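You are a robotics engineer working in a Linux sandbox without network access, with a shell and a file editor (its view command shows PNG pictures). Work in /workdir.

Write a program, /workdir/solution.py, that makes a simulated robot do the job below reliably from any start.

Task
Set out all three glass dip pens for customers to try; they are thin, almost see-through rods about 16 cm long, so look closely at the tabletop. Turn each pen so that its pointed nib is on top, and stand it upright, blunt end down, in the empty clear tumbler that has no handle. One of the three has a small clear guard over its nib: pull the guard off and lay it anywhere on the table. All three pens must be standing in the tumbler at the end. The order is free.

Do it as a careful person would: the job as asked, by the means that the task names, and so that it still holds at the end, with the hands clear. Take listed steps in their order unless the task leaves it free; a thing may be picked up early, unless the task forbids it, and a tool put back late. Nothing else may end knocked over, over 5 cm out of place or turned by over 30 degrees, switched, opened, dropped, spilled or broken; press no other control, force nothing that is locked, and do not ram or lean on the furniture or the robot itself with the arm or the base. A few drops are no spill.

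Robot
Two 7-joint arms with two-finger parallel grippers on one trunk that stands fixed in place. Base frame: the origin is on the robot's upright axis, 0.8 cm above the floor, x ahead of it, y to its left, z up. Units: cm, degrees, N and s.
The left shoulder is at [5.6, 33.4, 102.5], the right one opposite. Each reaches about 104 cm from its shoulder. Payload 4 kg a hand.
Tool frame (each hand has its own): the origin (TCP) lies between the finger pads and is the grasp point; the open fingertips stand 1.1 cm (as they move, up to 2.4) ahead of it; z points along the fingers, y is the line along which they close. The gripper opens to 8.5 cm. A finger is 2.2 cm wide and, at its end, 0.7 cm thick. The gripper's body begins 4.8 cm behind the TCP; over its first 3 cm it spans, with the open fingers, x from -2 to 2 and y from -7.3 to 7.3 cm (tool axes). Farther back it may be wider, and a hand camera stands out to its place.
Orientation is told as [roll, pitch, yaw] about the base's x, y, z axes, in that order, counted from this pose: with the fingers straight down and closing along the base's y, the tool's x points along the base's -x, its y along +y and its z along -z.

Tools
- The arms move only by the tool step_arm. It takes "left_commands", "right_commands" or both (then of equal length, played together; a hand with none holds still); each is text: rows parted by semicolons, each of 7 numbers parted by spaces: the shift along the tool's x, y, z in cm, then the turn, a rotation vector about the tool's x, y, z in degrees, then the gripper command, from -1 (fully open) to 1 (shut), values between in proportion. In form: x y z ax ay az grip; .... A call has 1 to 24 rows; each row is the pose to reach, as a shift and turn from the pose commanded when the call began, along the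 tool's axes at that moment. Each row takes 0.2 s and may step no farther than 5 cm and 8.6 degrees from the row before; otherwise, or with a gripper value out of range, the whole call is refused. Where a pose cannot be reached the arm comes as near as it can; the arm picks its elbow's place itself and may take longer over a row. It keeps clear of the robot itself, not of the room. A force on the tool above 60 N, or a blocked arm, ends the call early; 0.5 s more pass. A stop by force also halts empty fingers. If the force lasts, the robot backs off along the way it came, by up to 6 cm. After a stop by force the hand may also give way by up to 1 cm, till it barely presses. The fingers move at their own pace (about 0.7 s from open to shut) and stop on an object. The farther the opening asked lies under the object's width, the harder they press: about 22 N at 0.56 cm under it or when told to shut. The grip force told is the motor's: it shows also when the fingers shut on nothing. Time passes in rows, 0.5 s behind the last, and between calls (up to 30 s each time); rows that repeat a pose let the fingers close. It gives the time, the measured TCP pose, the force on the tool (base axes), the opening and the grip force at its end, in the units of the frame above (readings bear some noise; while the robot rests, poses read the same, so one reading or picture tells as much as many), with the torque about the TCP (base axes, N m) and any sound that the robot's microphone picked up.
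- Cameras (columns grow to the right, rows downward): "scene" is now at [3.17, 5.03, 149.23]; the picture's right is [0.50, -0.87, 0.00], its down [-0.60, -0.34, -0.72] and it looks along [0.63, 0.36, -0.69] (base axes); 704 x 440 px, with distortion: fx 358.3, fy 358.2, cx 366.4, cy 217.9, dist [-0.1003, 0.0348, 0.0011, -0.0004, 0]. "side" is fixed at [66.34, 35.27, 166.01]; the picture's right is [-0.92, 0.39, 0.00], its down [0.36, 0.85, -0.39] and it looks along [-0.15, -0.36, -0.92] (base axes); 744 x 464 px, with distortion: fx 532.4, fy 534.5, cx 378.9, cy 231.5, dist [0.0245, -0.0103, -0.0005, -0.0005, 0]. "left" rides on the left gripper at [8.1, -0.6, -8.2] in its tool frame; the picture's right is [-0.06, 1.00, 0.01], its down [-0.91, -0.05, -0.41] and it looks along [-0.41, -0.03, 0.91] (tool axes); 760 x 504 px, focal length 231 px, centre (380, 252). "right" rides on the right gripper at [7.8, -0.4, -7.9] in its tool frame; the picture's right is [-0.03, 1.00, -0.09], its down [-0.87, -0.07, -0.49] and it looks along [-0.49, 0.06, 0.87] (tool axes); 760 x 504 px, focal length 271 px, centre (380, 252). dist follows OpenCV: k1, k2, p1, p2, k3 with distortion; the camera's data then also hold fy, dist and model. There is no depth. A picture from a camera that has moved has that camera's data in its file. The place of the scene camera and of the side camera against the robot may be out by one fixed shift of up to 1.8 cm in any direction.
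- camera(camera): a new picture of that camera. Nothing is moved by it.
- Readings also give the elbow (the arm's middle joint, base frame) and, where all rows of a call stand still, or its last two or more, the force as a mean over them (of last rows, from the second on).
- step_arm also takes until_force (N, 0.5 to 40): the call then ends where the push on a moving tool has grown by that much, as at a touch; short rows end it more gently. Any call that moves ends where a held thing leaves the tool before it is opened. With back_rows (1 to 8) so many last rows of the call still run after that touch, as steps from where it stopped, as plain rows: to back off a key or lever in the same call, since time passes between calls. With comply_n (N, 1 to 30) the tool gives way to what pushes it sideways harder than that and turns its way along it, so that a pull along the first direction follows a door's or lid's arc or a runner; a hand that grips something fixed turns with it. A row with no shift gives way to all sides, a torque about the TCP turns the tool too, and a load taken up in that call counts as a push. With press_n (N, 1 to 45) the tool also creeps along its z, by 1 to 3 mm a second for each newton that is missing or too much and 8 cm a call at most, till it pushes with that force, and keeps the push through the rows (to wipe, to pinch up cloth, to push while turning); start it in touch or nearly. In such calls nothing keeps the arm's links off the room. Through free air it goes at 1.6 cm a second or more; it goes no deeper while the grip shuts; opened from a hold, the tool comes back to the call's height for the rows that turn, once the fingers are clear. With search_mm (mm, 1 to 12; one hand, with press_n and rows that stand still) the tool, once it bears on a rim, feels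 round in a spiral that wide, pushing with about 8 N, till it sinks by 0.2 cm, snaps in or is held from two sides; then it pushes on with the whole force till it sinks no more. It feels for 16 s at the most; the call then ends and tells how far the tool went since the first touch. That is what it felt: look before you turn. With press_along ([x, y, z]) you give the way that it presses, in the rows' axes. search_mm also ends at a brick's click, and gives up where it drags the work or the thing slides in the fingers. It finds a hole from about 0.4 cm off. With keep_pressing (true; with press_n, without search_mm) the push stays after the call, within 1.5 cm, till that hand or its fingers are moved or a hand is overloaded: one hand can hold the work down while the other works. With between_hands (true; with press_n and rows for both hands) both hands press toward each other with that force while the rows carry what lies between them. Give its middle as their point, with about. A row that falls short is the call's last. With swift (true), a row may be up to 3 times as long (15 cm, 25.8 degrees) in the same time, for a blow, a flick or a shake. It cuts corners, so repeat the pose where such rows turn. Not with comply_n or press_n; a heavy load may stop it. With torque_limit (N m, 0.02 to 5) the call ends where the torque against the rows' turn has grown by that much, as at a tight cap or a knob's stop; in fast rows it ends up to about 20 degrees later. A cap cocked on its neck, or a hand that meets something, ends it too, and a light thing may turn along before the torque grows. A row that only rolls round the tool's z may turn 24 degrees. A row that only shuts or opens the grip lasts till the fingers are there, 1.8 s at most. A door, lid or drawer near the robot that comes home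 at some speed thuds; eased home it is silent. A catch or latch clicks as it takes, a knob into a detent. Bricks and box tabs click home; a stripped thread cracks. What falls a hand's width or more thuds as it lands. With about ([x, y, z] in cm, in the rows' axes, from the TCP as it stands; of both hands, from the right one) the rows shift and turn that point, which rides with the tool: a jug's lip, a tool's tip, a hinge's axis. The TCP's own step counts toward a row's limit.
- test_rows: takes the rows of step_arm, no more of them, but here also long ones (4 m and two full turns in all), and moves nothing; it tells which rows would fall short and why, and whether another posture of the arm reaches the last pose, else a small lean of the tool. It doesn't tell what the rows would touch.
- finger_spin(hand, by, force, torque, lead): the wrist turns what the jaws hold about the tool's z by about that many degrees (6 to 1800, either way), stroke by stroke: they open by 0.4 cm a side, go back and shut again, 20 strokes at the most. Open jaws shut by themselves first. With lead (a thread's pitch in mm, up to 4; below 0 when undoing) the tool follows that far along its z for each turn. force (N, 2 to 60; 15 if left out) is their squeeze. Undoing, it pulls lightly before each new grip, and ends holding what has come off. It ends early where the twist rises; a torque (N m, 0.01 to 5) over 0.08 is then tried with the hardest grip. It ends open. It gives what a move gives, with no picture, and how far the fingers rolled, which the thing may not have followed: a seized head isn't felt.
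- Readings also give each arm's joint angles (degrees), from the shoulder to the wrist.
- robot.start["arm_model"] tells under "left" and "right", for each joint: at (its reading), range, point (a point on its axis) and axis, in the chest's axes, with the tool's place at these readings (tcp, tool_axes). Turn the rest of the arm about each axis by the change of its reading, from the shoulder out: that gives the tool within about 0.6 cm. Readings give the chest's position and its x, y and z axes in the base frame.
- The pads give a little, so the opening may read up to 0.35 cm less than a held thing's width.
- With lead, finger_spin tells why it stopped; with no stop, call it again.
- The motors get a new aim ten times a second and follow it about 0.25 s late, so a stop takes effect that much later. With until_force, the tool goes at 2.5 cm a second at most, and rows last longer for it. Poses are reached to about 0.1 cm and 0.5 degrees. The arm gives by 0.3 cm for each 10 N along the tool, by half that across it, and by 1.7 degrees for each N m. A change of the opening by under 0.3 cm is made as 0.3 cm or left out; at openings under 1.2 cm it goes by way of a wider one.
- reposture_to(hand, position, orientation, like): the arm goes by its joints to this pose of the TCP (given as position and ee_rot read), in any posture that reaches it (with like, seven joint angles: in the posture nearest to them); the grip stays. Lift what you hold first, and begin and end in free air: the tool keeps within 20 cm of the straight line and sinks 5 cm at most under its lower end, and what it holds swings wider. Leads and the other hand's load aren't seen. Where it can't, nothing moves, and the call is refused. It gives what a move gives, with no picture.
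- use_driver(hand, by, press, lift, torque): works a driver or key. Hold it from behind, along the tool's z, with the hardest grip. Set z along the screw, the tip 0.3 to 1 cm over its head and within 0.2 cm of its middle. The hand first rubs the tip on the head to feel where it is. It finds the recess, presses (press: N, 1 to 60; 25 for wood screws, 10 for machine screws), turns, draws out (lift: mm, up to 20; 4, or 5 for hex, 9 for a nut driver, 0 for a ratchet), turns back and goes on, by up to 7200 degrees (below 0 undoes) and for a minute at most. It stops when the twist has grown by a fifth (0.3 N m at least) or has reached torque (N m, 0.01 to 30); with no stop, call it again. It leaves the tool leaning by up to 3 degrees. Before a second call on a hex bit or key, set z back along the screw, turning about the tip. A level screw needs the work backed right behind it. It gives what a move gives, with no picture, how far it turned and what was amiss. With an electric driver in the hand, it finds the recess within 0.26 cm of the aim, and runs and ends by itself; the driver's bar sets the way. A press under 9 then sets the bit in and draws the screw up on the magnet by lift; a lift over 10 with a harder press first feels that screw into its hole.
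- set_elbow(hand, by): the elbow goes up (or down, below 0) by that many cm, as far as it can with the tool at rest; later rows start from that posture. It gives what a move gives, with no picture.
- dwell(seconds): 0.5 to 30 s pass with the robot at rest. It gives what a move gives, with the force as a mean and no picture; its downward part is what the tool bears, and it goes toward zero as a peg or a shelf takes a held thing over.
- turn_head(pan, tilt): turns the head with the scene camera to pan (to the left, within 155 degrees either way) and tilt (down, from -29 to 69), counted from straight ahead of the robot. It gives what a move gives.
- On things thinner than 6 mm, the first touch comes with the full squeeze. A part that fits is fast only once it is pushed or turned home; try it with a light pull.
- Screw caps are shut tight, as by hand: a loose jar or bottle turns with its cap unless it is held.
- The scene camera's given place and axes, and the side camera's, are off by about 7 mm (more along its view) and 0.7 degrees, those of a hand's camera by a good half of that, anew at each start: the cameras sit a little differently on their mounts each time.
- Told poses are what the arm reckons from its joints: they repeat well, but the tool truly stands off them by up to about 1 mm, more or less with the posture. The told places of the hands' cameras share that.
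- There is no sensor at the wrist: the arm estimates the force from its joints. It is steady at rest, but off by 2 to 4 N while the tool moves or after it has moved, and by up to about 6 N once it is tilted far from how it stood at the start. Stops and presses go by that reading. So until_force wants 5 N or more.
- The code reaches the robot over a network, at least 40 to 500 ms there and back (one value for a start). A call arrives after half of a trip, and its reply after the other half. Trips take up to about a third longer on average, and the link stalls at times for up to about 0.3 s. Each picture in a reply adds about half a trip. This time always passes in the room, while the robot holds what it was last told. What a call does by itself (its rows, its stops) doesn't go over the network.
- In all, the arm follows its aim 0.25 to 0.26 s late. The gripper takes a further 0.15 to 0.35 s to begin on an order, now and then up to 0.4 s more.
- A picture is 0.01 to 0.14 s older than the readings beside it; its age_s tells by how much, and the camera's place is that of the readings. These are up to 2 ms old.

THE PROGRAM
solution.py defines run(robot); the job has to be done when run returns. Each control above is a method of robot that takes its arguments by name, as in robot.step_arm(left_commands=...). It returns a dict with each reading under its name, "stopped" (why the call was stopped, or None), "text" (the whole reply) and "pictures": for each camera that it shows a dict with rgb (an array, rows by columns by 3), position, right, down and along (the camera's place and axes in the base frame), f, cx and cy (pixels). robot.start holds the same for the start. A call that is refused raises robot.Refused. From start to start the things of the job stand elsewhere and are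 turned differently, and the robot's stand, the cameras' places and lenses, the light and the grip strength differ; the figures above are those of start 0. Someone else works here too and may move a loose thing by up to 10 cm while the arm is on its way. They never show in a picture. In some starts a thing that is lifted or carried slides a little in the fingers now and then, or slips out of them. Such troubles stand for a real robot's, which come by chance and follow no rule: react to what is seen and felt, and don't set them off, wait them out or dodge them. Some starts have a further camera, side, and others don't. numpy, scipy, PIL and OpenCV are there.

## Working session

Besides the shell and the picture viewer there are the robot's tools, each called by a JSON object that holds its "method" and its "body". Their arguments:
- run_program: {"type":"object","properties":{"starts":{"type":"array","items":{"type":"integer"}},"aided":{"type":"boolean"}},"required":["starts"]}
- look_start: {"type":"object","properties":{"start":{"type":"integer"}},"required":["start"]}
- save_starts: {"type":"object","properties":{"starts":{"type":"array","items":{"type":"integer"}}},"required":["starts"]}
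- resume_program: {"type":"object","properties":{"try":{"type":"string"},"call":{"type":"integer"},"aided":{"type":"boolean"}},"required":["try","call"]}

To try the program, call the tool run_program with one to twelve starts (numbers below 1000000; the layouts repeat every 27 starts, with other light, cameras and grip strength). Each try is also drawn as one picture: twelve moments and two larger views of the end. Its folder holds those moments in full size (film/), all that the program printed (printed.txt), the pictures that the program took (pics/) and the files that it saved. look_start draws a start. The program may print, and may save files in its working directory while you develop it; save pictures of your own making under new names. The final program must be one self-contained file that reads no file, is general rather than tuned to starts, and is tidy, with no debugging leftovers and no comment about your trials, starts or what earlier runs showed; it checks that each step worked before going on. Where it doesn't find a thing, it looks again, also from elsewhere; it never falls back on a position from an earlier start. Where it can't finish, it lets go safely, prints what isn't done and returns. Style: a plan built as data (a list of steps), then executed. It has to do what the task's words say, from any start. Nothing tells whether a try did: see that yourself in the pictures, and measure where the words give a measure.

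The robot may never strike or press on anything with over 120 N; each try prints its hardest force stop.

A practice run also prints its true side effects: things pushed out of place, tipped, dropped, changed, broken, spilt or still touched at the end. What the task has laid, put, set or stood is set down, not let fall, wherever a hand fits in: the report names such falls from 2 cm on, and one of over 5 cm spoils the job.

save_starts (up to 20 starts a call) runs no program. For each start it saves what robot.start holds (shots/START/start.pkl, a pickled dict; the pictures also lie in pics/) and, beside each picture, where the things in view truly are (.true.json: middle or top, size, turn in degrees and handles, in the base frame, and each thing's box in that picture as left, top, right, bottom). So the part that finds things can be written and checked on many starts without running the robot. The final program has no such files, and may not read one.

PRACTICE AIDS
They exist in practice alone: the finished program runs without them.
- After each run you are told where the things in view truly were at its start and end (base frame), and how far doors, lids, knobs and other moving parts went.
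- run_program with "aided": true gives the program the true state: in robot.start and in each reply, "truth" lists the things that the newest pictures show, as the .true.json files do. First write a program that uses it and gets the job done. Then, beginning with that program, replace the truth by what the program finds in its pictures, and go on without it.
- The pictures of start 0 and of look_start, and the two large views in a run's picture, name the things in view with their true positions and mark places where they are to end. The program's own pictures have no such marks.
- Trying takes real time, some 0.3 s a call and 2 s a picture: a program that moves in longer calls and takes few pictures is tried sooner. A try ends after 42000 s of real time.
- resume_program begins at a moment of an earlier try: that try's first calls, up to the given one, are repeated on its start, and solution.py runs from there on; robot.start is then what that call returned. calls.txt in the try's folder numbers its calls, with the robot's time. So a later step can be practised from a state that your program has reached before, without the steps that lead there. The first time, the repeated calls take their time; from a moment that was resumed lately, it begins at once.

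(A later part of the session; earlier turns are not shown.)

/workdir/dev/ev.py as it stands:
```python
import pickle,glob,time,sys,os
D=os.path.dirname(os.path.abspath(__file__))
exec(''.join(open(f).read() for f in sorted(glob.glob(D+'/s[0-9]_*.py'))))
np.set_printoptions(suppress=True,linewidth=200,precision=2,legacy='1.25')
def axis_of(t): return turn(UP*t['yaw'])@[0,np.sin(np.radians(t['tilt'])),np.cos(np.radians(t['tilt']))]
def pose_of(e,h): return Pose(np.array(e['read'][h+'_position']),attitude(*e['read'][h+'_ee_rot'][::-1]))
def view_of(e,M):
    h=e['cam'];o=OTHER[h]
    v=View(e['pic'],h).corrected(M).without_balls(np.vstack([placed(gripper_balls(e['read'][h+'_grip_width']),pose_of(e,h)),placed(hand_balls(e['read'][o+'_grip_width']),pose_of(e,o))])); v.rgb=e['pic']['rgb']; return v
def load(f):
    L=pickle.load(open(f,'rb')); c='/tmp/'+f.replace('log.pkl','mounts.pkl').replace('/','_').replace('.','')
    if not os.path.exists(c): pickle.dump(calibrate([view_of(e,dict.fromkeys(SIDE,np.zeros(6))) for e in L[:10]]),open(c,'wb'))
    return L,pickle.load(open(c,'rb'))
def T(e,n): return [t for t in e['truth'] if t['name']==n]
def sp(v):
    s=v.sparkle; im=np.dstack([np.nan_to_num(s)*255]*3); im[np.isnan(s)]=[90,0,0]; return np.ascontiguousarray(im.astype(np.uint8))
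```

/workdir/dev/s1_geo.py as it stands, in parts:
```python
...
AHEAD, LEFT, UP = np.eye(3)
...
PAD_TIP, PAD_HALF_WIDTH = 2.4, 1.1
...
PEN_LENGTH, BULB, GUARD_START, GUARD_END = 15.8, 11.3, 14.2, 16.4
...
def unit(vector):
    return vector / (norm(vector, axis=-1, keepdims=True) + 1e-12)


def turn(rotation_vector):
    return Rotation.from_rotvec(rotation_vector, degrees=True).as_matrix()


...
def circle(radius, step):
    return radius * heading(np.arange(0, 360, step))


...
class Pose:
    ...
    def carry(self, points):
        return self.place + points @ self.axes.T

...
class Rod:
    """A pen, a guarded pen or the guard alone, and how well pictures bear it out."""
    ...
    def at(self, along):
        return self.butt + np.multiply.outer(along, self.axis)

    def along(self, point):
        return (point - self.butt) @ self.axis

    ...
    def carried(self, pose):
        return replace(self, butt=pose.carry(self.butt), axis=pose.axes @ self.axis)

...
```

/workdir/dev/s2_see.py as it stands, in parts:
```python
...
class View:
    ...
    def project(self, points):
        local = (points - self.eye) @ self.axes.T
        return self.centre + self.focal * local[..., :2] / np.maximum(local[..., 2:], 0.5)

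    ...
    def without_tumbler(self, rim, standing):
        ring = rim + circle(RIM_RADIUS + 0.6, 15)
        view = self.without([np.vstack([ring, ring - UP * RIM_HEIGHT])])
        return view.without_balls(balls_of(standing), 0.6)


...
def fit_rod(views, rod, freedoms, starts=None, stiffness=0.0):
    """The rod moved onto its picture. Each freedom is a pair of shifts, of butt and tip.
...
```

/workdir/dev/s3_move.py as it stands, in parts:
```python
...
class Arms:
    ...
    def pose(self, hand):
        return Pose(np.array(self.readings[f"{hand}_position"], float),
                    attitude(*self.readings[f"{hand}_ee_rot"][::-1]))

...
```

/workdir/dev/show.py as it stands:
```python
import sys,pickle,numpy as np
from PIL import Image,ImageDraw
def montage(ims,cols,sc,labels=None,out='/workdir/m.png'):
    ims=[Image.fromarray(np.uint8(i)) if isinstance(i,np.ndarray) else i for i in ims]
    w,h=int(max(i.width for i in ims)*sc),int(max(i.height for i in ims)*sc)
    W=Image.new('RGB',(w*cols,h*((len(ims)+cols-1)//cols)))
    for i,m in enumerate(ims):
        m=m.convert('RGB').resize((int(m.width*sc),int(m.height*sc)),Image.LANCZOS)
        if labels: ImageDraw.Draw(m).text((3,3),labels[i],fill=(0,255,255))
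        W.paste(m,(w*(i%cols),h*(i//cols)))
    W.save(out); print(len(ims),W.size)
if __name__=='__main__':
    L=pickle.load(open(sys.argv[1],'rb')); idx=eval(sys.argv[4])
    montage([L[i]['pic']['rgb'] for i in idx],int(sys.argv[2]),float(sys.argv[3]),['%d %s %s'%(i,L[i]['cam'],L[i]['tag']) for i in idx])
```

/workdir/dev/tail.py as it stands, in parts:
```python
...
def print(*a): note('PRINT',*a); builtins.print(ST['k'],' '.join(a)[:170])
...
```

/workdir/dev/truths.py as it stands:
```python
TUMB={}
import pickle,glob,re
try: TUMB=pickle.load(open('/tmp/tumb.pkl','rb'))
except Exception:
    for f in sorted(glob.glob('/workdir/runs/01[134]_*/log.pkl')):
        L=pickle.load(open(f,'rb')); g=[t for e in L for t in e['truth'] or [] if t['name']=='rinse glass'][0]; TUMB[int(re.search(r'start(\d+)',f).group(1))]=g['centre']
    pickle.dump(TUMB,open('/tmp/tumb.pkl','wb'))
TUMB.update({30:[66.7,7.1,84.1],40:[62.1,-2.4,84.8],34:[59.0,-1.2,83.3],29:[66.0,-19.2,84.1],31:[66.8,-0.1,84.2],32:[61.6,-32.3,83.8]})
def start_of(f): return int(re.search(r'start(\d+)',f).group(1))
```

{"method": "run_program", "body": {"starts": [34,27,33,35,36,37,38,39]}}

```text
start 34: the program ran to its end; ended at 307 s after 169 calls; force stops 0; side effects: none; picture: runs/017_start34/film.png
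truly, at the start (base frame, cm): glass pen middle [62.3, 11.9, 79.4], turned 175.0 degrees; rinse glass middle [59.0, -1.2, 83.3], turned -46.0 degrees; glass pen middle [58.3, 12.3, 79.4], turned 175.0 degrees; glass pen middle [66.2, 11.5, 79.4], turned 175.0 degrees; nib guard middle [61.6, 4.6, 79.7], turned 175.0 degrees
truly, at the end (base frame, cm): glass pen middle [58.9, -3.2, 86.6], turned -179.0 degrees; rinse glass middle [59.0, -1.2, 83.3], turned -46.0 degrees; glass pen middle [56.9, -2.4, 86.9], turned 161.0 degrees; glass pen middle [57.6, 1.3, 88.0], turned -119.0 degrees; pen box middle [75.0, 31.3, 80.8], turned -95.0 degrees; pen box middle [75.5, 35.7, 80.8], turned -95.0 degrees; pen box lid middle [75.0, 31.3, 80.1], turned -95.0 degrees; pen box lid middle [75.5, 35.7, 80.1], turned -95.0 degrees; pen box middle [76.3, 40.2, 80.8], turned -95.0 degrees; pen box lid middle [76.3, 40.2, 80.1], turned -95.0 degrees; pen box middle [76.2, 44.9, 80.8], turned -95.0 degrees; pen box lid middle [76.2, 44.9, 80.1], turned -95.0 degrees; nib guard middle [70.0, -17.5, 79.5], turned -180.0 degrees; pen box middle [77.1, 50.0, 80.8], turned -99.0 degrees; pen box lid middle [77.1, 50.0, 80.1], turned -99.0 degrees; maple letter set middle [73.0, 57.6, 81.1], turned -96.0 degrees
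truly, parts that move: ink pad lid turns from 0 (shut) to 120 (open) degrees: -0 at the start, -0 to -0 on the way, -0 at the end; parcel scale tare button slides from 0 (shut) to 2 (open) mm: -0 at the start, -0 to -0 on the way, -0 at the end; top stock unit drawer slides from 0 (shut) to 515 (open) mm: 0 at the start, 0 to 0 on the way, 0 at the end; second stock unit drawer slides from 0 (shut) to 515 (open) mm: 0 at the start, 0 to 0 on the way, 0 at the end
169 All three pens stand in the tumbler.

start 27: the program ran to its end; ended at 919 s after 388 calls; force stops 0; side effects: none; picture: runs/017_start27/film.png
truly, at the start (base frame, cm): glass pen middle [64.9, 19.5, 79.6], turned -175.0 degrees; rinse glass middle [73.3, 4.0, 83.5], turned 171.0 degrees; glass pen middle [60.9, 19.1, 79.6], turned -175.0 degrees; glass pen middle [68.9, 19.9, 79.6], turned -175.0 degrees; nib guard middle [65.6, 12.2, 79.9], turned -175.0 degrees
truly, at the end (base frame, cm): glass pen middle [71.3, 3.3, 86.8], turned -92.0 degrees; rinse glass middle [73.3, 4.0, 83.5], turned 171.0 degrees; glass pen middle [73.3, 6.0, 86.8], turned -40.0 degrees; glass pen middle [73.8, 2.0, 86.8], turned -170.0 degrees; pen box middle [73.7, 40.7, 81.0], turned -85.0 degrees; pen box lid middle [73.7, 40.7, 80.3], turned -85.0 degrees; pen box middle [73.4, 45.4, 81.0], turned -85.0 degrees; pen box lid middle [73.4, 45.4, 80.3], turned -85.0 degrees; pen box middle [73.3, 49.9, 81.0], turned -85.0 degrees; pen box lid middle [73.3, 49.9, 80.3], turned -85.0 degrees; pen box middle [72.3, 54.6, 81.0], turned -85.0 degrees; pen box lid middle [72.3, 54.6, 80.3], turned -85.0 degrees; pen box middle [72.2, 59.7, 81.0], turned -89.0 degrees; pen box lid middle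 [72.2, 59.7, 80.3], turned -89.0 degrees; price card middle [84.7, 53.0, 87.7], turned -85.0 degrees; nib guard middle [70.1, -9.7, 79.7], turned -180.0 degrees
truly, parts that move: top stock unit drawer slides from 0 (shut) to 515 (open) mm: 0 at the start, 0 to 0 on the way, 0 at the end; ink pad lid turns from 0 (shut) to 120 (open) degrees: -0 at the start, -0 to -0 on the way, -0 at the end; parcel scale tare button slides from 0 (shut) to 2 (open) mm: -0 at the start, -0 to -0 on the way, -0 at the end; cupboard door turns from 0 (shut) to 108 (open) degrees: 0 at the start, 0 to 0 on the way, 0 at the end; second stock unit drawer slides from 0 (shut) to 515 (open) mm: 0 at the start, 0 to 0 on the way, 0 at the end; bath timer dial turns from 0 (shut) to 180 (open) degrees: 0 at the start, 0 to 0 on the way, 0 at the end; bath start key slides from 0 (shut) to 3 (open) mm: -0 at the start, -0 to -0 on the way, -0 at the end; top supply unit drawer slides from 0 (shut) to 515 (open) mm: 0 at the start, 0 to 0 on the way, 0 at the end
137 Could not see that all pens stand: 2 pens are seen in the tumbler, not 3.
204 Could not stand it in the tumbler: the pen didn't meet the tumbler's floor.
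223 Could not stand it in the tumbler: the pen didn't meet the tumbler's floor.
301 Could not stand it in the tumbler: the pen didn't meet the tumbler's floor.
310 Could not stand it in the tumbler: the pen didn't meet the tumbler's floor.
388 All three pens stand in the tumbler.

start 33: the program ran to its end; ended at 332 s after 170 calls; force stops 0; side effects: none; picture: runs/017_start33/film.png
truly, at the start (base frame, cm): glass pen middle [61.4, 15.8, 81.3], turned -177.0 degrees; rinse glass middle [60.6, -2.8, 85.1], turned 135.0 degrees; glass pen middle [57.4, 15.5, 81.3], turned -177.0 degrees; glass pen middle [65.4, 16.0, 81.3], turned -177.0 degrees; nib guard middle [61.8, 8.5, 81.5], turned -177.0 degrees
truly, at the end (base frame, cm): glass pen middle [61.0, -4.7, 88.5], turned -175.0 degrees; rinse glass middle [60.6, -2.8, 85.1], turned 135.0 degrees; glass pen middle [58.9, -4.0, 88.5], turned -126.0 degrees; glass pen middle [59.1, -1.3, 88.5], turned -147.0 degrees; pen box middle [70.6, 35.6, 82.6], turned -92.0 degrees; pen box middle [70.9, 41.3, 82.6], turned -87.0 degrees; pen box lid middle [70.6, 35.6, 81.9], turned -92.0 degrees; pen box lid middle [70.9, 41.3, 81.9], turned -87.0 degrees; pen box middle [71.0, 45.9, 82.6], turned -87.0 degrees; pen box lid middle [71.0, 45.9, 81.9], turned -87.0 degrees; pen box middle [70.2, 50.5, 82.6], turned -87.0 degrees; nib guard middle [70.0, -21.8, 81.4], turned -179.0 degrees; pen box lid middle [70.2, 50.5, 81.9], turned -87.0 degrees; pen box middle [70.3, 55.7, 82.6], turned -91.0 degrees; pen box lid middle [70.3, 55.7, 81.9], turned -91.0 degrees; price card middle [82.5, 48.5, 89.3], turned -87.0 degrees
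truly, parts that move: top stock unit drawer slides from 0 (shut) to 515 (open) mm: 0 at the start, 0 to 0 on the way, 0 at the end; ink pad lid turns from 0 (shut) to 120 (open) degrees: -0 at the start, -0 to -0 on the way, -0 at the end; second stock unit drawer slides from 0 (shut) to 515 (open) mm: 0 at the start, 0 to 0 on the way, 0 at the end; parcel scale tare button slides from 0 (shut) to 2 (open) mm: -0 at the start, -0 to -0 on the way, -0 at the end
170 All three pens stand in the tumbler.

start 35: the program ran to its end; ended at 320 s after 169 calls; force stops 0; side effects: none; picture: runs/017_start35/film.png
truly, at the start (base frame, cm): glass pen middle [60.2, 19.2, 80.3], turned -173.0 degrees; rinse glass middle [74.3, -14.8, 84.1], turned 139.0 degrees; glass pen middle [56.2, 18.7, 80.3], turned -173.0 degrees; glass pen middle [64.2, 19.6, 80.3], turned -173.0 degrees; nib guard middle [61.1, 11.9, 80.5], turned -173.0 degrees
truly, at the end (base frame, cm): glass pen middle [74.8, -16.8, 87.5], turned -172.0 degrees; rinse glass middle [74.3, -14.8, 84.1], turned 139.0 degrees; glass pen middle [73.1, -13.2, 87.4], turned -152.0 degrees; glass pen middle [72.7, -16.1, 87.5], turned -154.0 degrees; pen box middle [69.1, 40.7, 81.6], turned -82.0 degrees; pen box middle [68.1, 45.3, 81.6], turned -83.0 degrees; pen box lid middle [69.1, 40.7, 80.9], turned -82.0 degrees; pen box lid middle [68.1, 45.3, 80.9], turned -83.0 degrees; pen box middle [67.9, 49.8, 81.6], turned -83.0 degrees; pen box lid middle [67.9, 49.8, 80.9], turned -83.0 degrees; pen box middle [66.8, 54.4, 81.6], turned -83.0 degrees; pen box lid middle [66.8, 54.4, 80.9], turned -83.0 degrees; price card middle [79.2, 53.2, 88.3], turned -83.0 degrees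; ink bottle cap middle [86.8, 45.4, 94.5], turned -73.0 degrees; pen box middle [66.6, 59.5, 81.6], turned -87.0 degrees; ink bottle cap middle [85.2, 51.3, 94.5], turned -55.0 degrees
truly, parts that move: ink pad lid turns from 0 (shut) to 120 (open) degrees: -0 at the start, -0 to -0 on the way, -0 at the end; top stock unit drawer slides from 0 (shut) to 515 (open) mm: 0 at the start, 0 to 0 on the way, 0 at the end; parcel scale tare button slides from 0 (shut) to 2 (open) mm: -0 at the start, -0 to -0 on the way, -0 at the end; second stock unit drawer slides from 0 (shut) to 515 (open) mm: 0 at the start, 0 to 0 on the way, 0 at the end; bath start key slides from 0 (shut) to 3 (open) mm: -0 at the start, -0 to -0 on the way, -0 at the end; bath timer dial turns from 0 (shut) to 180 (open) degrees: 0 at the start, 0 to 0 on the way, 0 at the end; printer power switch slides from 0 (shut) to 10 (open) mm: 0 at the start, 0 to 0 on the way, 0 at the end
169 All three pens stand in the tumbler.

start 36: the program ran to its end; ended at 283 s after 169 calls; force stops 0; side effects: none; picture: runs/017_start36/film.png
truly, at the start (base frame, cm): glass pen middle [63.4, 14.3, 81.0], turned 176.0 degrees; rinse glass middle [65.9, -6.0, 84.8], turned -5.0 degrees; glass pen middle [59.4, 14.6, 81.0], turned 176.0 degrees; glass pen middle [67.4, 14.1, 81.0], turned 176.0 degrees; nib guard middle [62.9, 7.1, 81.2], turned 176.0 degrees; pen box middle [75.5, 34.1, 82.3], turned -94.0 degrees; pen box lid middle [75.5, 34.1, 81.6], turned -94.0 degrees; pen box middle [76.0, 38.6, 82.3], turned -94.0 degrees; pen box lid middle [76.0, 38.6, 81.6], turned -94.0 degrees; pen box middle [76.6, 43.0, 82.3], turned -94.0 degrees
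truly, at the end (base frame, cm): glass pen middle [66.5, -7.9, 88.1], turned -162.0 degrees; rinse glass middle [65.9, -6.0, 84.8], turned -5.0 degrees; glass pen middle [64.0, -5.0, 88.1], turned -133.0 degrees; glass pen middle [64.6, -7.7, 88.2], turned -172.0 degrees; nib guard middle [62.1, -17.6, 81.1], turned -180.0 degrees; pen box middle [75.5, 34.1, 82.3], turned -94.0 degrees; pen box middle [76.0, 38.6, 82.3], turned -94.0 degrees; pen box lid middle [75.5, 34.1, 81.6], turned -94.0 degrees; pen box lid middle [76.0, 38.6, 81.6], turned -94.0 degrees; pen box middle [76.6, 43.0, 82.3], turned -94.0 degrees; pen box lid middle [76.6, 43.0, 81.6], turned -94.0 degrees; pen box middle [76.3, 47.8, 82.3], turned -94.0 degrees; pen box lid middle [76.3, 47.8, 81.6], turned -94.0 degrees; pen box middle [77.1, 52.8, 82.3], turned -98.0 degrees; pen box lid middle [77.1, 52.8, 81.6], turned -98.0 degrees; maple letter set middle [72.8, 60.3, 82.6], turned -95.0 degrees
truly, parts that move: ink pad lid turns from 0 (shut) to 120 (open) degrees: -0 at the start, -0 to -0 on the way, -0 at the end; parcel scale tare button slides from 0 (shut) to 2 (open) mm: -0 at the start, -0 to -0 on the way, -0 at the end; top stock unit drawer slides from 0 (shut) to 515 (open) mm: 0 at the start, 0 to 0 on the way, 0 at the end; bath timer dial turns from 0 (shut) to 180 (open) degrees: 0 at the start, 0 to 0 on the way, 0 at the end; bath start key slides from 0 (shut) to 3 (open) mm: -0 at the start, -0 to -0 on the way, -0 at the end
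169 All three pens stand in the tumbler.

start 37: the program ran to its end; ended at 359 s after 170 calls; force stops 0; side effects: none; picture: runs/017_start37/film.png
truly, at the start (base frame, cm): glass pen middle [66.4, 14.6, 81.3], turned 180.0 degrees; rinse glass middle [72.2, -18.2, 85.1], turned 109.0 degrees; glass pen middle [62.4, 14.6, 81.3], turned 180.0 degrees; glass pen middle [70.4, 14.6, 81.3], turned 180.0 degrees; nib guard middle [66.4, 7.3, 81.5], turned 180.0 degrees
truly, at the end (base frame, cm): glass pen middle [71.2, -20.0, 88.4], turned -170.0 degrees; rinse glass middle [72.3, -18.2, 85.1], turned 109.0 degrees; glass pen middle [74.4, -18.3, 88.6], turned -57.0 degrees; glass pen middle [70.1, -17.7, 88.5], turned -131.0 degrees; pen box middle [77.2, 35.1, 82.6], turned -90.0 degrees; pen box middle [77.3, 39.6, 82.6], turned -90.0 degrees; pen box lid middle [77.2, 35.1, 81.9], turned -90.0 degrees; pen box lid middle [77.3, 39.6, 81.9], turned -90.0 degrees; pen box middle [77.6, 44.1, 82.6], turned -90.0 degrees; pen box lid middle [77.6, 44.1, 81.9], turned -90.0 degrees; pen box middle [77.1, 48.8, 82.6], turned -90.0 degrees; pen box lid middle [77.1, 48.8, 81.9], turned -90.0 degrees; pen box middle [77.5, 53.9, 82.6], turned -94.0 degrees; pen box lid middle [77.5, 53.9, 81.9], turned -94.0 degrees; maple letter set middle [72.7, 61.1, 83.0], turned -91.0 degrees; maple letter set middle [72.7, 61.1, 82.2], turned -92.0 degrees
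truly, parts that move: top stock unit drawer slides from 0 (shut) to 515 (open) mm: 0 at the start, 0 to 0 on the way, 0 at the end; ink pad lid turns from 0 (shut) to 120 (open) degrees: -0 at the start, -0 to -0 on the way, -0 at the end; parcel scale tare button slides from 0 (shut) to 2 (open) mm: -0 at the start, -0 to -0 on the way, -0 at the end; second stock unit drawer slides from 0 (shut) to 515 (open) mm: 0 at the start, 0 to 0 on the way, 0 at the end; bath start key slides from 0 (shut) to 3 (open) mm: -0 at the start, -0 to -0 on the way, -0 at the end; printer power switch slides from 0 (shut) to 10 (open) mm: 0 at the start, 0 to 0 on the way, 0 at the end; bath timer dial turns from 0 (shut) to 180 (open) degrees: 0 at the start, 0 to 0 on the way, 0 at the end
170 All three pens stand in the tumbler.

start 38: the program ran to its end; ended at 296 s after 173 calls; force stops 0; side effects: none; picture: runs/017_start38/film.png
truly, at the start (base frame, cm): glass pen middle [64.0, 13.4, 81.3], turned -178.0 degrees; rinse glass middle [64.4, -33.0, 85.1], turned -38.0 degrees; glass pen middle [60.0, 13.2, 81.3], turned -178.0 degrees; glass pen middle [68.0, 13.5, 81.3], turned -178.0 degrees; nib guard middle [64.2, 6.1, 81.5], turned -178.0 degrees
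truly, at the end (base frame, cm): glass pen middle [64.8, -35.0, 88.5], turned 164.0 degrees; rinse glass middle [64.4, -33.0, 85.1], turned -38.0 degrees; glass pen middle [62.4, -33.6, 88.5], turned 170.0 degrees; glass pen middle [66.9, -31.5, 89.9], turned -149.0 degrees; pen box middle [74.0, 34.2, 82.6], turned -88.0 degrees; pen box middle [73.9, 38.8, 82.6], turned -88.0 degrees; pen box lid middle [74.0, 34.2, 81.9], turned -88.0 degrees; pen box lid middle [73.9, 38.8, 81.9], turned -88.0 degrees; pen box middle [74.1, 43.3, 82.6], turned -88.0 degrees; pen box lid middle [74.1, 43.3, 81.9], turned -88.0 degrees; pen box middle [73.3, 48.0, 82.6], turned -88.0 degrees; pen box lid middle [73.3, 48.0, 81.9], turned -88.0 degrees; pen box middle [73.6, 53.1, 82.6], turned -92.0 degrees; pen box lid middle [73.6, 53.1, 81.9], turned -92.0 degrees; maple letter set middle [68.5, 60.1, 83.0], turned -89.0 degrees; maple letter set middle [68.9, 60.0, 82.6], turned -89.0 degrees
truly, parts that move: ink pad lid turns from 0 (shut) to 120 (open) degrees: -0 at the start, -0 to -0 on the way, -0 at the end; parcel scale tare button slides from 0 (shut) to 2 (open) mm: -0 at the start, -0 to -0 on the way, -0 at the end; top stock unit drawer slides from 0 (shut) to 515 (open) mm: 0 at the start, 0 to 0 on the way, 0 at the end; second stock unit drawer slides from 0 (shut) to 515 (open) mm: 0 at the start, 0 to 0 on the way, 0 at the end
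173 All three pens stand in the tumbler.

start 39: the program ran to its end; ended at 412 s after 190 calls; force stops 0; side effects: none; picture: runs/017_start39/film.png
truly, at the start (base frame, cm): glass pen middle [63.0, 16.3, 80.6], turned -175.0 degrees; rinse glass middle [71.0, -34.0, 84.4], turned -115.0 degrees; glass pen middle [59.0, 15.9, 80.6], turned -175.0 degrees; glass pen middle [67.0, 16.7, 80.6], turned -175.0 degrees; nib guard middle [63.7, 9.0, 80.8], turned -175.0 degrees
truly, at the end (base frame, cm): glass pen middle [71.1, -36.1, 87.7], turned 166.0 degrees; rinse glass middle [71.0, -34.0, 84.4], turned -115.0 degrees; glass pen middle [70.0, -32.2, 87.7], turned -146.0 degrees; glass pen middle [69.3, -35.3, 87.8], turned 154.0 degrees; pen box middle [71.8, 37.7, 81.9], turned -85.0 degrees; pen box middle [71.5, 42.2, 81.9], turned -85.0 degrees; pen box lid middle [71.8, 37.7, 81.2], turned -85.0 degrees; pen box lid middle [71.5, 42.2, 81.2], turned -85.0 degrees; pen box middle [71.4, 46.7, 81.9], turned -85.0 degrees; pen box lid middle [71.4, 46.7, 81.2], turned -85.0 degrees; pen box middle [70.4, 51.4, 81.9], turned -85.0 degrees; pen box lid middle [70.4, 51.4, 81.2], turned -85.0 degrees; pen box middle [70.4, 56.5, 81.9], turned -89.0 degrees; pen box lid middle [70.4, 56.5, 81.2], turned -89.0 degrees; price card middle [82.8, 49.8, 88.6], turned -85.0 degrees; maple letter set middle [64.9, 63.2, 82.1], turned -86.0 degrees
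truly, parts that move: top stock unit drawer slides from 0 (shut) to 515 (open) mm: 0 at the start, 0 to 0 on the way, 0 at the end; ink pad lid turns from 0 (shut) to 120 (open) degrees: -0 at the start, -0 to -0 on the way, -0 at the end; parcel scale tare button slides from 0 (shut) to 2 (open) mm: -0 at the start, -0 to -0 on the way, -0 at the end; top supply unit drawer slides from 0 (shut) to 515 (open) mm: 0 at the start, 0 to 0 on the way, 0 at the end; second stock unit drawer slides from 0 (shut) to 515 (open) mm: 0 at the start, 0 to 0 on the way, 0 at the end
190 All three pens stand in the tumbler.
```

```bash
cd /workdir && grep -h "survey\|ins \|held right\|feel right\|PRINT\|standing\|take right" runs/017_start27/out.txt | cut -c1-190; echo; for s in 38 39; do grep -h "survey\|ins \|held right\|feel right.*pad 1[0-9]" runs/017_start$s/out.txt | cut -c1-170; done;  python dev/show.py runs/017_start27/log.pkl 3 .66 "range(6)"
```

```text
24 47.1 survey 79.5 [(array([65.04, 18.19, 79.93]), 'p', 0.34), (array([68.93, 19.65, 79.93]), 'p', 0.28)] 0
48 99.0   standing []
55 117.4   take right 0.99 [-0.5, -0.2, 1.6] [2.5, 1.3, 0.3]
58 126.0   ins az-90 l17 foot [0. 0.] back 150
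62 135.7   held right pen 0.64 dbutt [-0.26 -0.27  0.43] dnib [0.06 0.1  0.24] 
66 149.9   feel right True pad 10.75 butt 1.19
75 171.2   standing ['az-81 l37 m0.65 ']
99 214.7   take right 0.87 [-0.7, -0.5, 1.1] [1.9, -0.2, 0.5]
103 225.2   feel right True pad -0.06 butt 0.95
111 243.4   take right 0.99 [1.4, -1.1, 1.0] [1.6, -0.1, 0.6]
114 250.8   ins az-150 l13 foot [-0.43 -0.25] back 150
118 260.0   held right pen 0.6 dbutt [ 0.39 -0.03  0.59] dnib [0.19 0.01 0.72] 
122 274.3   feel right True pad 10.93 butt 0.82
131 295.5   standing ['az-83 l37 m0.60 ', 'az-174 l38 m0.67 ']
137 308.5   standing ['az-82 l38 m0.54 ', 'az-176 l38 m0.69 ']
137 308.5 PRINT Could not see that all pens stand: 2 pens are seen in the tumbler, not 3.
163 359.2 survey 79.5 [(array([61.01, 18.76, 79.93]), 'p', 0.24)] 2
187 412.2   take right 0.99 [0.5, -1.0, 1.4] [1.4, 0.2, 1.0]
190 419.5   ins az135 l9 foot [-0.71  0.71] back -150
195 431.0   held right pen 0.42 dbutt [-0.39 -0.27  1.97] dnib [1.41 0.1  1.02] 
196 436.1   ins az150 l13 foot [-0.43  0.25] back -150
200 441.4   held right pen 0.55 dbutt [1.44 0.13 0.53] dnib [ 0.2  -0.06  1.16] 
203 455.2   feel right False pad 11.63 butt -0.37
204 459.1 PRINT Could not stand it in the tumbler: the pen didn't meet the tumbler's floor.
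205 462.5   ins az150 l13 foot [-0.43  0.25] back -150
209 467.6   held right pen 0.47 dbutt [ 0.76 -0.02  1.87] dnib [ 1.01 -0.02  1.73] 
210 472.8   ins az150 l13 foot [-0.43  0.25] back 180
214 479.5   held right pen 0.48 dbutt [-0.74  0.27 -2.18] dnib [-1.27  0.03 -1.88] 
215 484.5   ins az135 l9 foot [-0.71  0.71] back 180
219 489.7   held right pen 0.54 dbutt [0.33 0.   0.39] dnib [0.13 0.   0.51] 
222 503.4   feel right False pad 12.02 butt -0.36
223 507.2 PRINT Could not stand it in the tumbler: the pen didn't meet the tumbler's floor.
228 522.6   feel right True pad -0.08 butt 1.40
255 577.5 survey 79.5 [(array([64.85, 15.68, 79.93]), 'p', 0.26)] 2
283 653.7   take right 0.99 [0.3, -1.7, 0.1] [2.4, 1.0, 1.4]
287 665.8   ins az135 l9 foot [-0.71  0.71] back -150
292 677.4   held right pen 0.48 dbutt [-0.57 -0.07  1.4 ] dnib [0.89 0.02 0.59] 
293 682.5   ins az135 l6 foot [-1.06  1.06] back 180
297 688.5   held right pen 0.62 dbutt [1.2  0.21 0.81] dnib [ 0.06 -0.06  1.42] 
300 702.3   feel right False pad 11.44 butt -0.43
301 706.1 PRINT Could not stand it in the tumbler: the pen didn't meet the tumbler's floor.
302 709.5   ins az135 l6 foot [-1.06  1.06] back 180
306 714.6   held right pen 0.6 dbutt [0.19 0.04 0.16] dnib [-0.   -0.    0.28] 
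309 728.2   feel right False pad 11.7 butt -0.39
310 732.0 PRINT Could not stand it in the tumbler: the pen didn't meet the tumbler's floor.
315 747.8   feel right True pad -0.04 butt 1.04
342 801.2 survey 79.5 [(array([65.16, 11.76, 79.93]), 'p', 0.31)] 2
366 858.4   take right 0.99 [-0.1, -0.5, 2.6] [2.0, 0.1, 2.7]
369 865.9   ins az135 l9 foot [-0.71  0.71] back -150
374 876.7   held right pen 0.51 dbutt [-0.92 -0.2   0.85] dnib [0.42 0.07 0.12] 
378 890.5   feel right True pad 11.1 butt 1.26
387 913.3   standing ['az83 l34 m0.58 ', 'az-84 l37 m0.62 ', 'az-175 l37 m0.72 ']
388 918.4 PRINT All three pens stand in the tumbler.

24 29.4 survey 80.9 [(array([60.01, 13.05, 81.33]), 'p', 0.58), (array([67.98, 13.37, 81.33]), 'p', 0.59), (array([64.05, 12.91, 81.34]), 'g', 0.53)] 0
63 95.3   ins az-90 l24 foot [0. 1.] back 90
68 108.3   held right pen 0.71 dbutt [0.26 0.14 0.7 ] dnib [ 0.58 -0.05  0.51] 
72 119.2   feel right True pad 10.61 butt 0.99
109 176.2   ins az-165 l13 foot [-0.48 -0.13] back 90
114 188.4   held right pen 0.62 dbutt [0.   0.1  0.02] dnib [ 0.08 -0.04 -0.03] 
118 198.3   feel right True pad 11.07 butt 1.57
155 254.6   ins az30 l6 foot [1.3  0.75] back 120
159 265.4   held right pen 0.6 dbutt [0.15 0.1  0.57] dnib [ 0.43 -0.04  0.4 ] 
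163 276.1   feel right True pad 11.39 butt 1.22
24 39.5 survey 80.1 [(array([58.97, 15.76, 80.53]), 'p', 0.75), (array([66.96, 16.65, 80.53]), 'p', 0.79), (array([62.97, 16.11, 80.54]), 'g', 0.73)] 0
63 120.4   ins az-105 l17 foot [0. 0.] back 90
69 136.3   held right pen 0.53 dbutt [0.35 0.   3.33] dnib [ 2.1  -0.    2.37] 
71 145.8   ins az-120 l24 foot [0.5  0.87] back 90
76 155.1   held right pen 0.7 dbutt [-1.13 -0.04 -2.5 ] dnib [-1.34  0.   -2.4 ] 
78 163.9   ins az-105 l24 foot [0.26 0.97] back 90
83 173.5   held right pen 0.6 dbutt [-0.28  0.   -0.74] dnib [-0.4   0.   -0.68] 
87 185.0   feel right True pad 10.76 butt 2.21
124 257.9   ins az-165 l17 foot [0. 0.] back 90
129 272.2   held right pen 0.56 dbutt [ 0.42 -0.17  0.32] dnib [0.35 0.06 0.38] 
133 285.3   feel right True pad 10.8 butt 1.06
170 358.1   ins az120 l13 foot [-0.25  0.43] back 120
175 371.7   held right pen 0.46 dbutt [-0.07 -0.07  0.25] dnib [0.33 0.02 0.01] 
179 384.6   feel right True pad 11.01 butt 1.37
6 (1503, 664)
```

View /workdir/m.png

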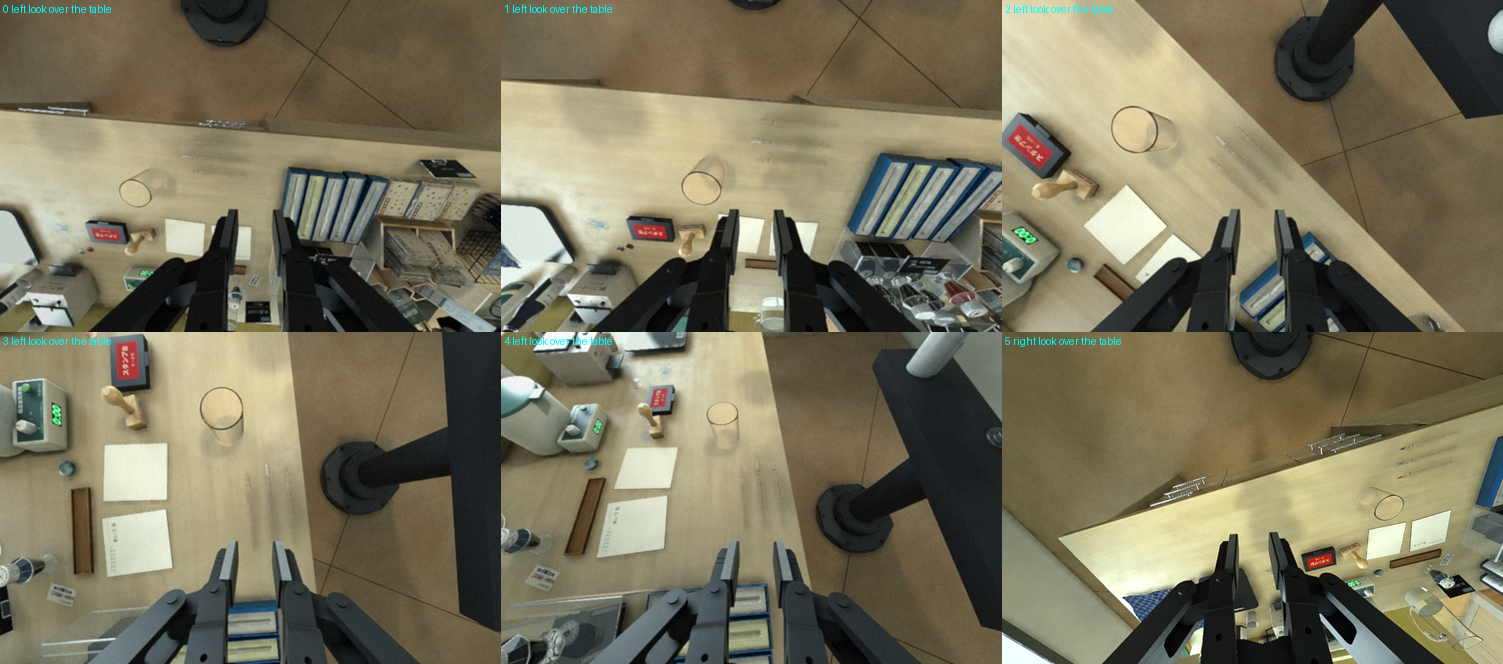

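```bash
cd /workdir/dev && cat >> truths.py <<'EOF'
TUMB.update({27:[73.3,4.0,83.5],33:[60.6,-2.8,85.1],35:[74.3,-14.8,84.1],36:[65.9,-6.0,84.8],37:[72.2,-18.2,85.1],38:[64.4,-33.0,85.1],39:[71.0,-34.0,84.4]})
EOF
cat > u13.py <<'EOF'
from ev import *
from truths import *
out=[]
for f in sorted(glob.glob('../runs/01[467]_*/log.pkl')):
    L,M=load(f)
    for i,e in enumerate(L):
        if e['tag'][:5]=='stand' and L[i-1]['tag'][:5]!='stand': out.append((start_of(f),L[i:i+2],M))
pickle.dump(out,open('/tmp/lineups.pkl','wb')); print(len(out))
EOF
python u13.py; cat > u14.py <<'EOF'
from ev import *
from show import montage
from multiprocessing import Pool
D=pickle.load(open('/tmp/lineups.pkl','rb'))
def fit(views,pen,pose,st,use):
    grip, closing = pen.along(pose.carry(UP * PAD_TIP / 2)), pose.axes[:, 1]
    normal = unit(np.cross(pen.axis, closing))
    swing = np.array([[-grip], [PEN_LENGTH - grip]]) / 10
    if use==1: return fit_rod(views[:1], pen, [swing*normal], np.arange(-9,9.1,.3)[:,None], st)
    return fit_rod(views[:2 if use==2 else 1], pen, [swing*normal,(normal,normal),swing*closing], product(np.arange(-9,9.1,.3),[0],[0]), np.array([st,4,4 if use==3 else 1]))
VAR=[(.05,1),(.05,2),(.05,3),(.2,3)]
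def one(d):
    cv2.setNumThreads(1); n,E,M=d; e=E[0]; P=pose_of(e,'right'); pen=Rod(**e['load']['right']).carried(P)
    V=[view_of(x,M).without_tumbler(e['rim'],[Rod(**s) for s in e['standing']]) for x in E]
    normal=unit(np.cross(pen.axis,P.axes[:,1])); o=[]
    for v in VAR:
        for ang in (0,12,-12):
            a=turn(P.axes[:,1]*ang)@pen.axis; g=Rod(pen.at(11.3)-a*11.3,a); r=fit(V,g,P,*v); o.append([(r.butt-pen.butt)@normal,r.match])
    v=V[0]; im=sp(v); c=v.project(pen.at(4))
    for s in (0,9): cv2.circle(im,tuple(np.int32(v.project(pen.at(s)).round())),3,(0,255,0),-1)
    return o,cv2.getRectSubPix(im,(220,220),tuple(map(float,c)))
with Pool(2) as p: R=p.map(one,D)
A=np.array([r[0] for r in R]).reshape(len(D),len(VAR),3,2)
for k,v in enumerate(VAR): print(v,'mean',A[:,k,:,0].mean(0),'sd',A[:,k,:,0].std(0),'worst',np.sort(abs(A[:,k,0,0]))[-4:],np.sort(abs(A[:,k,1:,0]).ravel())[-6:],'match',np.sort(A[:,k,0,1])[:5])
o=np.argsort(-abs(A[:,2,:,0]).max(1))[:14]; montage([R[i][1] for i in o],7,1,['%d %s'%(D[i][0],A[i,2,:,0]) for i in o])
EOF
python u14.py
```

```text
50
(0.05, 1) mean [-0.22 -0.15 -0.23] sd [0.37 0.42 0.37] worst [0.84 0.91 0.95 1.35] [0.86 0.86 0.98 1.05 1.32 1.62] match [0.33 0.36 0.38 0.39 0.39]
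(0.05, 2) mean [-0.19 -0.14 -0.25] sd [0.33 0.42 0.33] worst [0.74 0.98 1.   1.28] [0.98 1.02 1.03 1.05 1.32 1.78] match [0.46 0.46 0.46 0.47 0.49]
(0.05, 3) mean [-0.19 -0.13 -0.24] sd [0.34 0.4  0.34] worst [0.85 0.9  0.98 1.35] [0.86 1.   1.02 1.02 1.36 1.62] match [0.38 0.39 0.41 0.43 0.44]
(0.2, 3) mean [-0.18 -0.04 -0.31] sd [0.32 0.42 0.35] worst [0.85 0.9  0.98 1.27] [0.98 1.   1.02 1.16 1.36 1.75] match [0.38 0.39 0.41 0.42 0.43]
14 (1540, 440)
```

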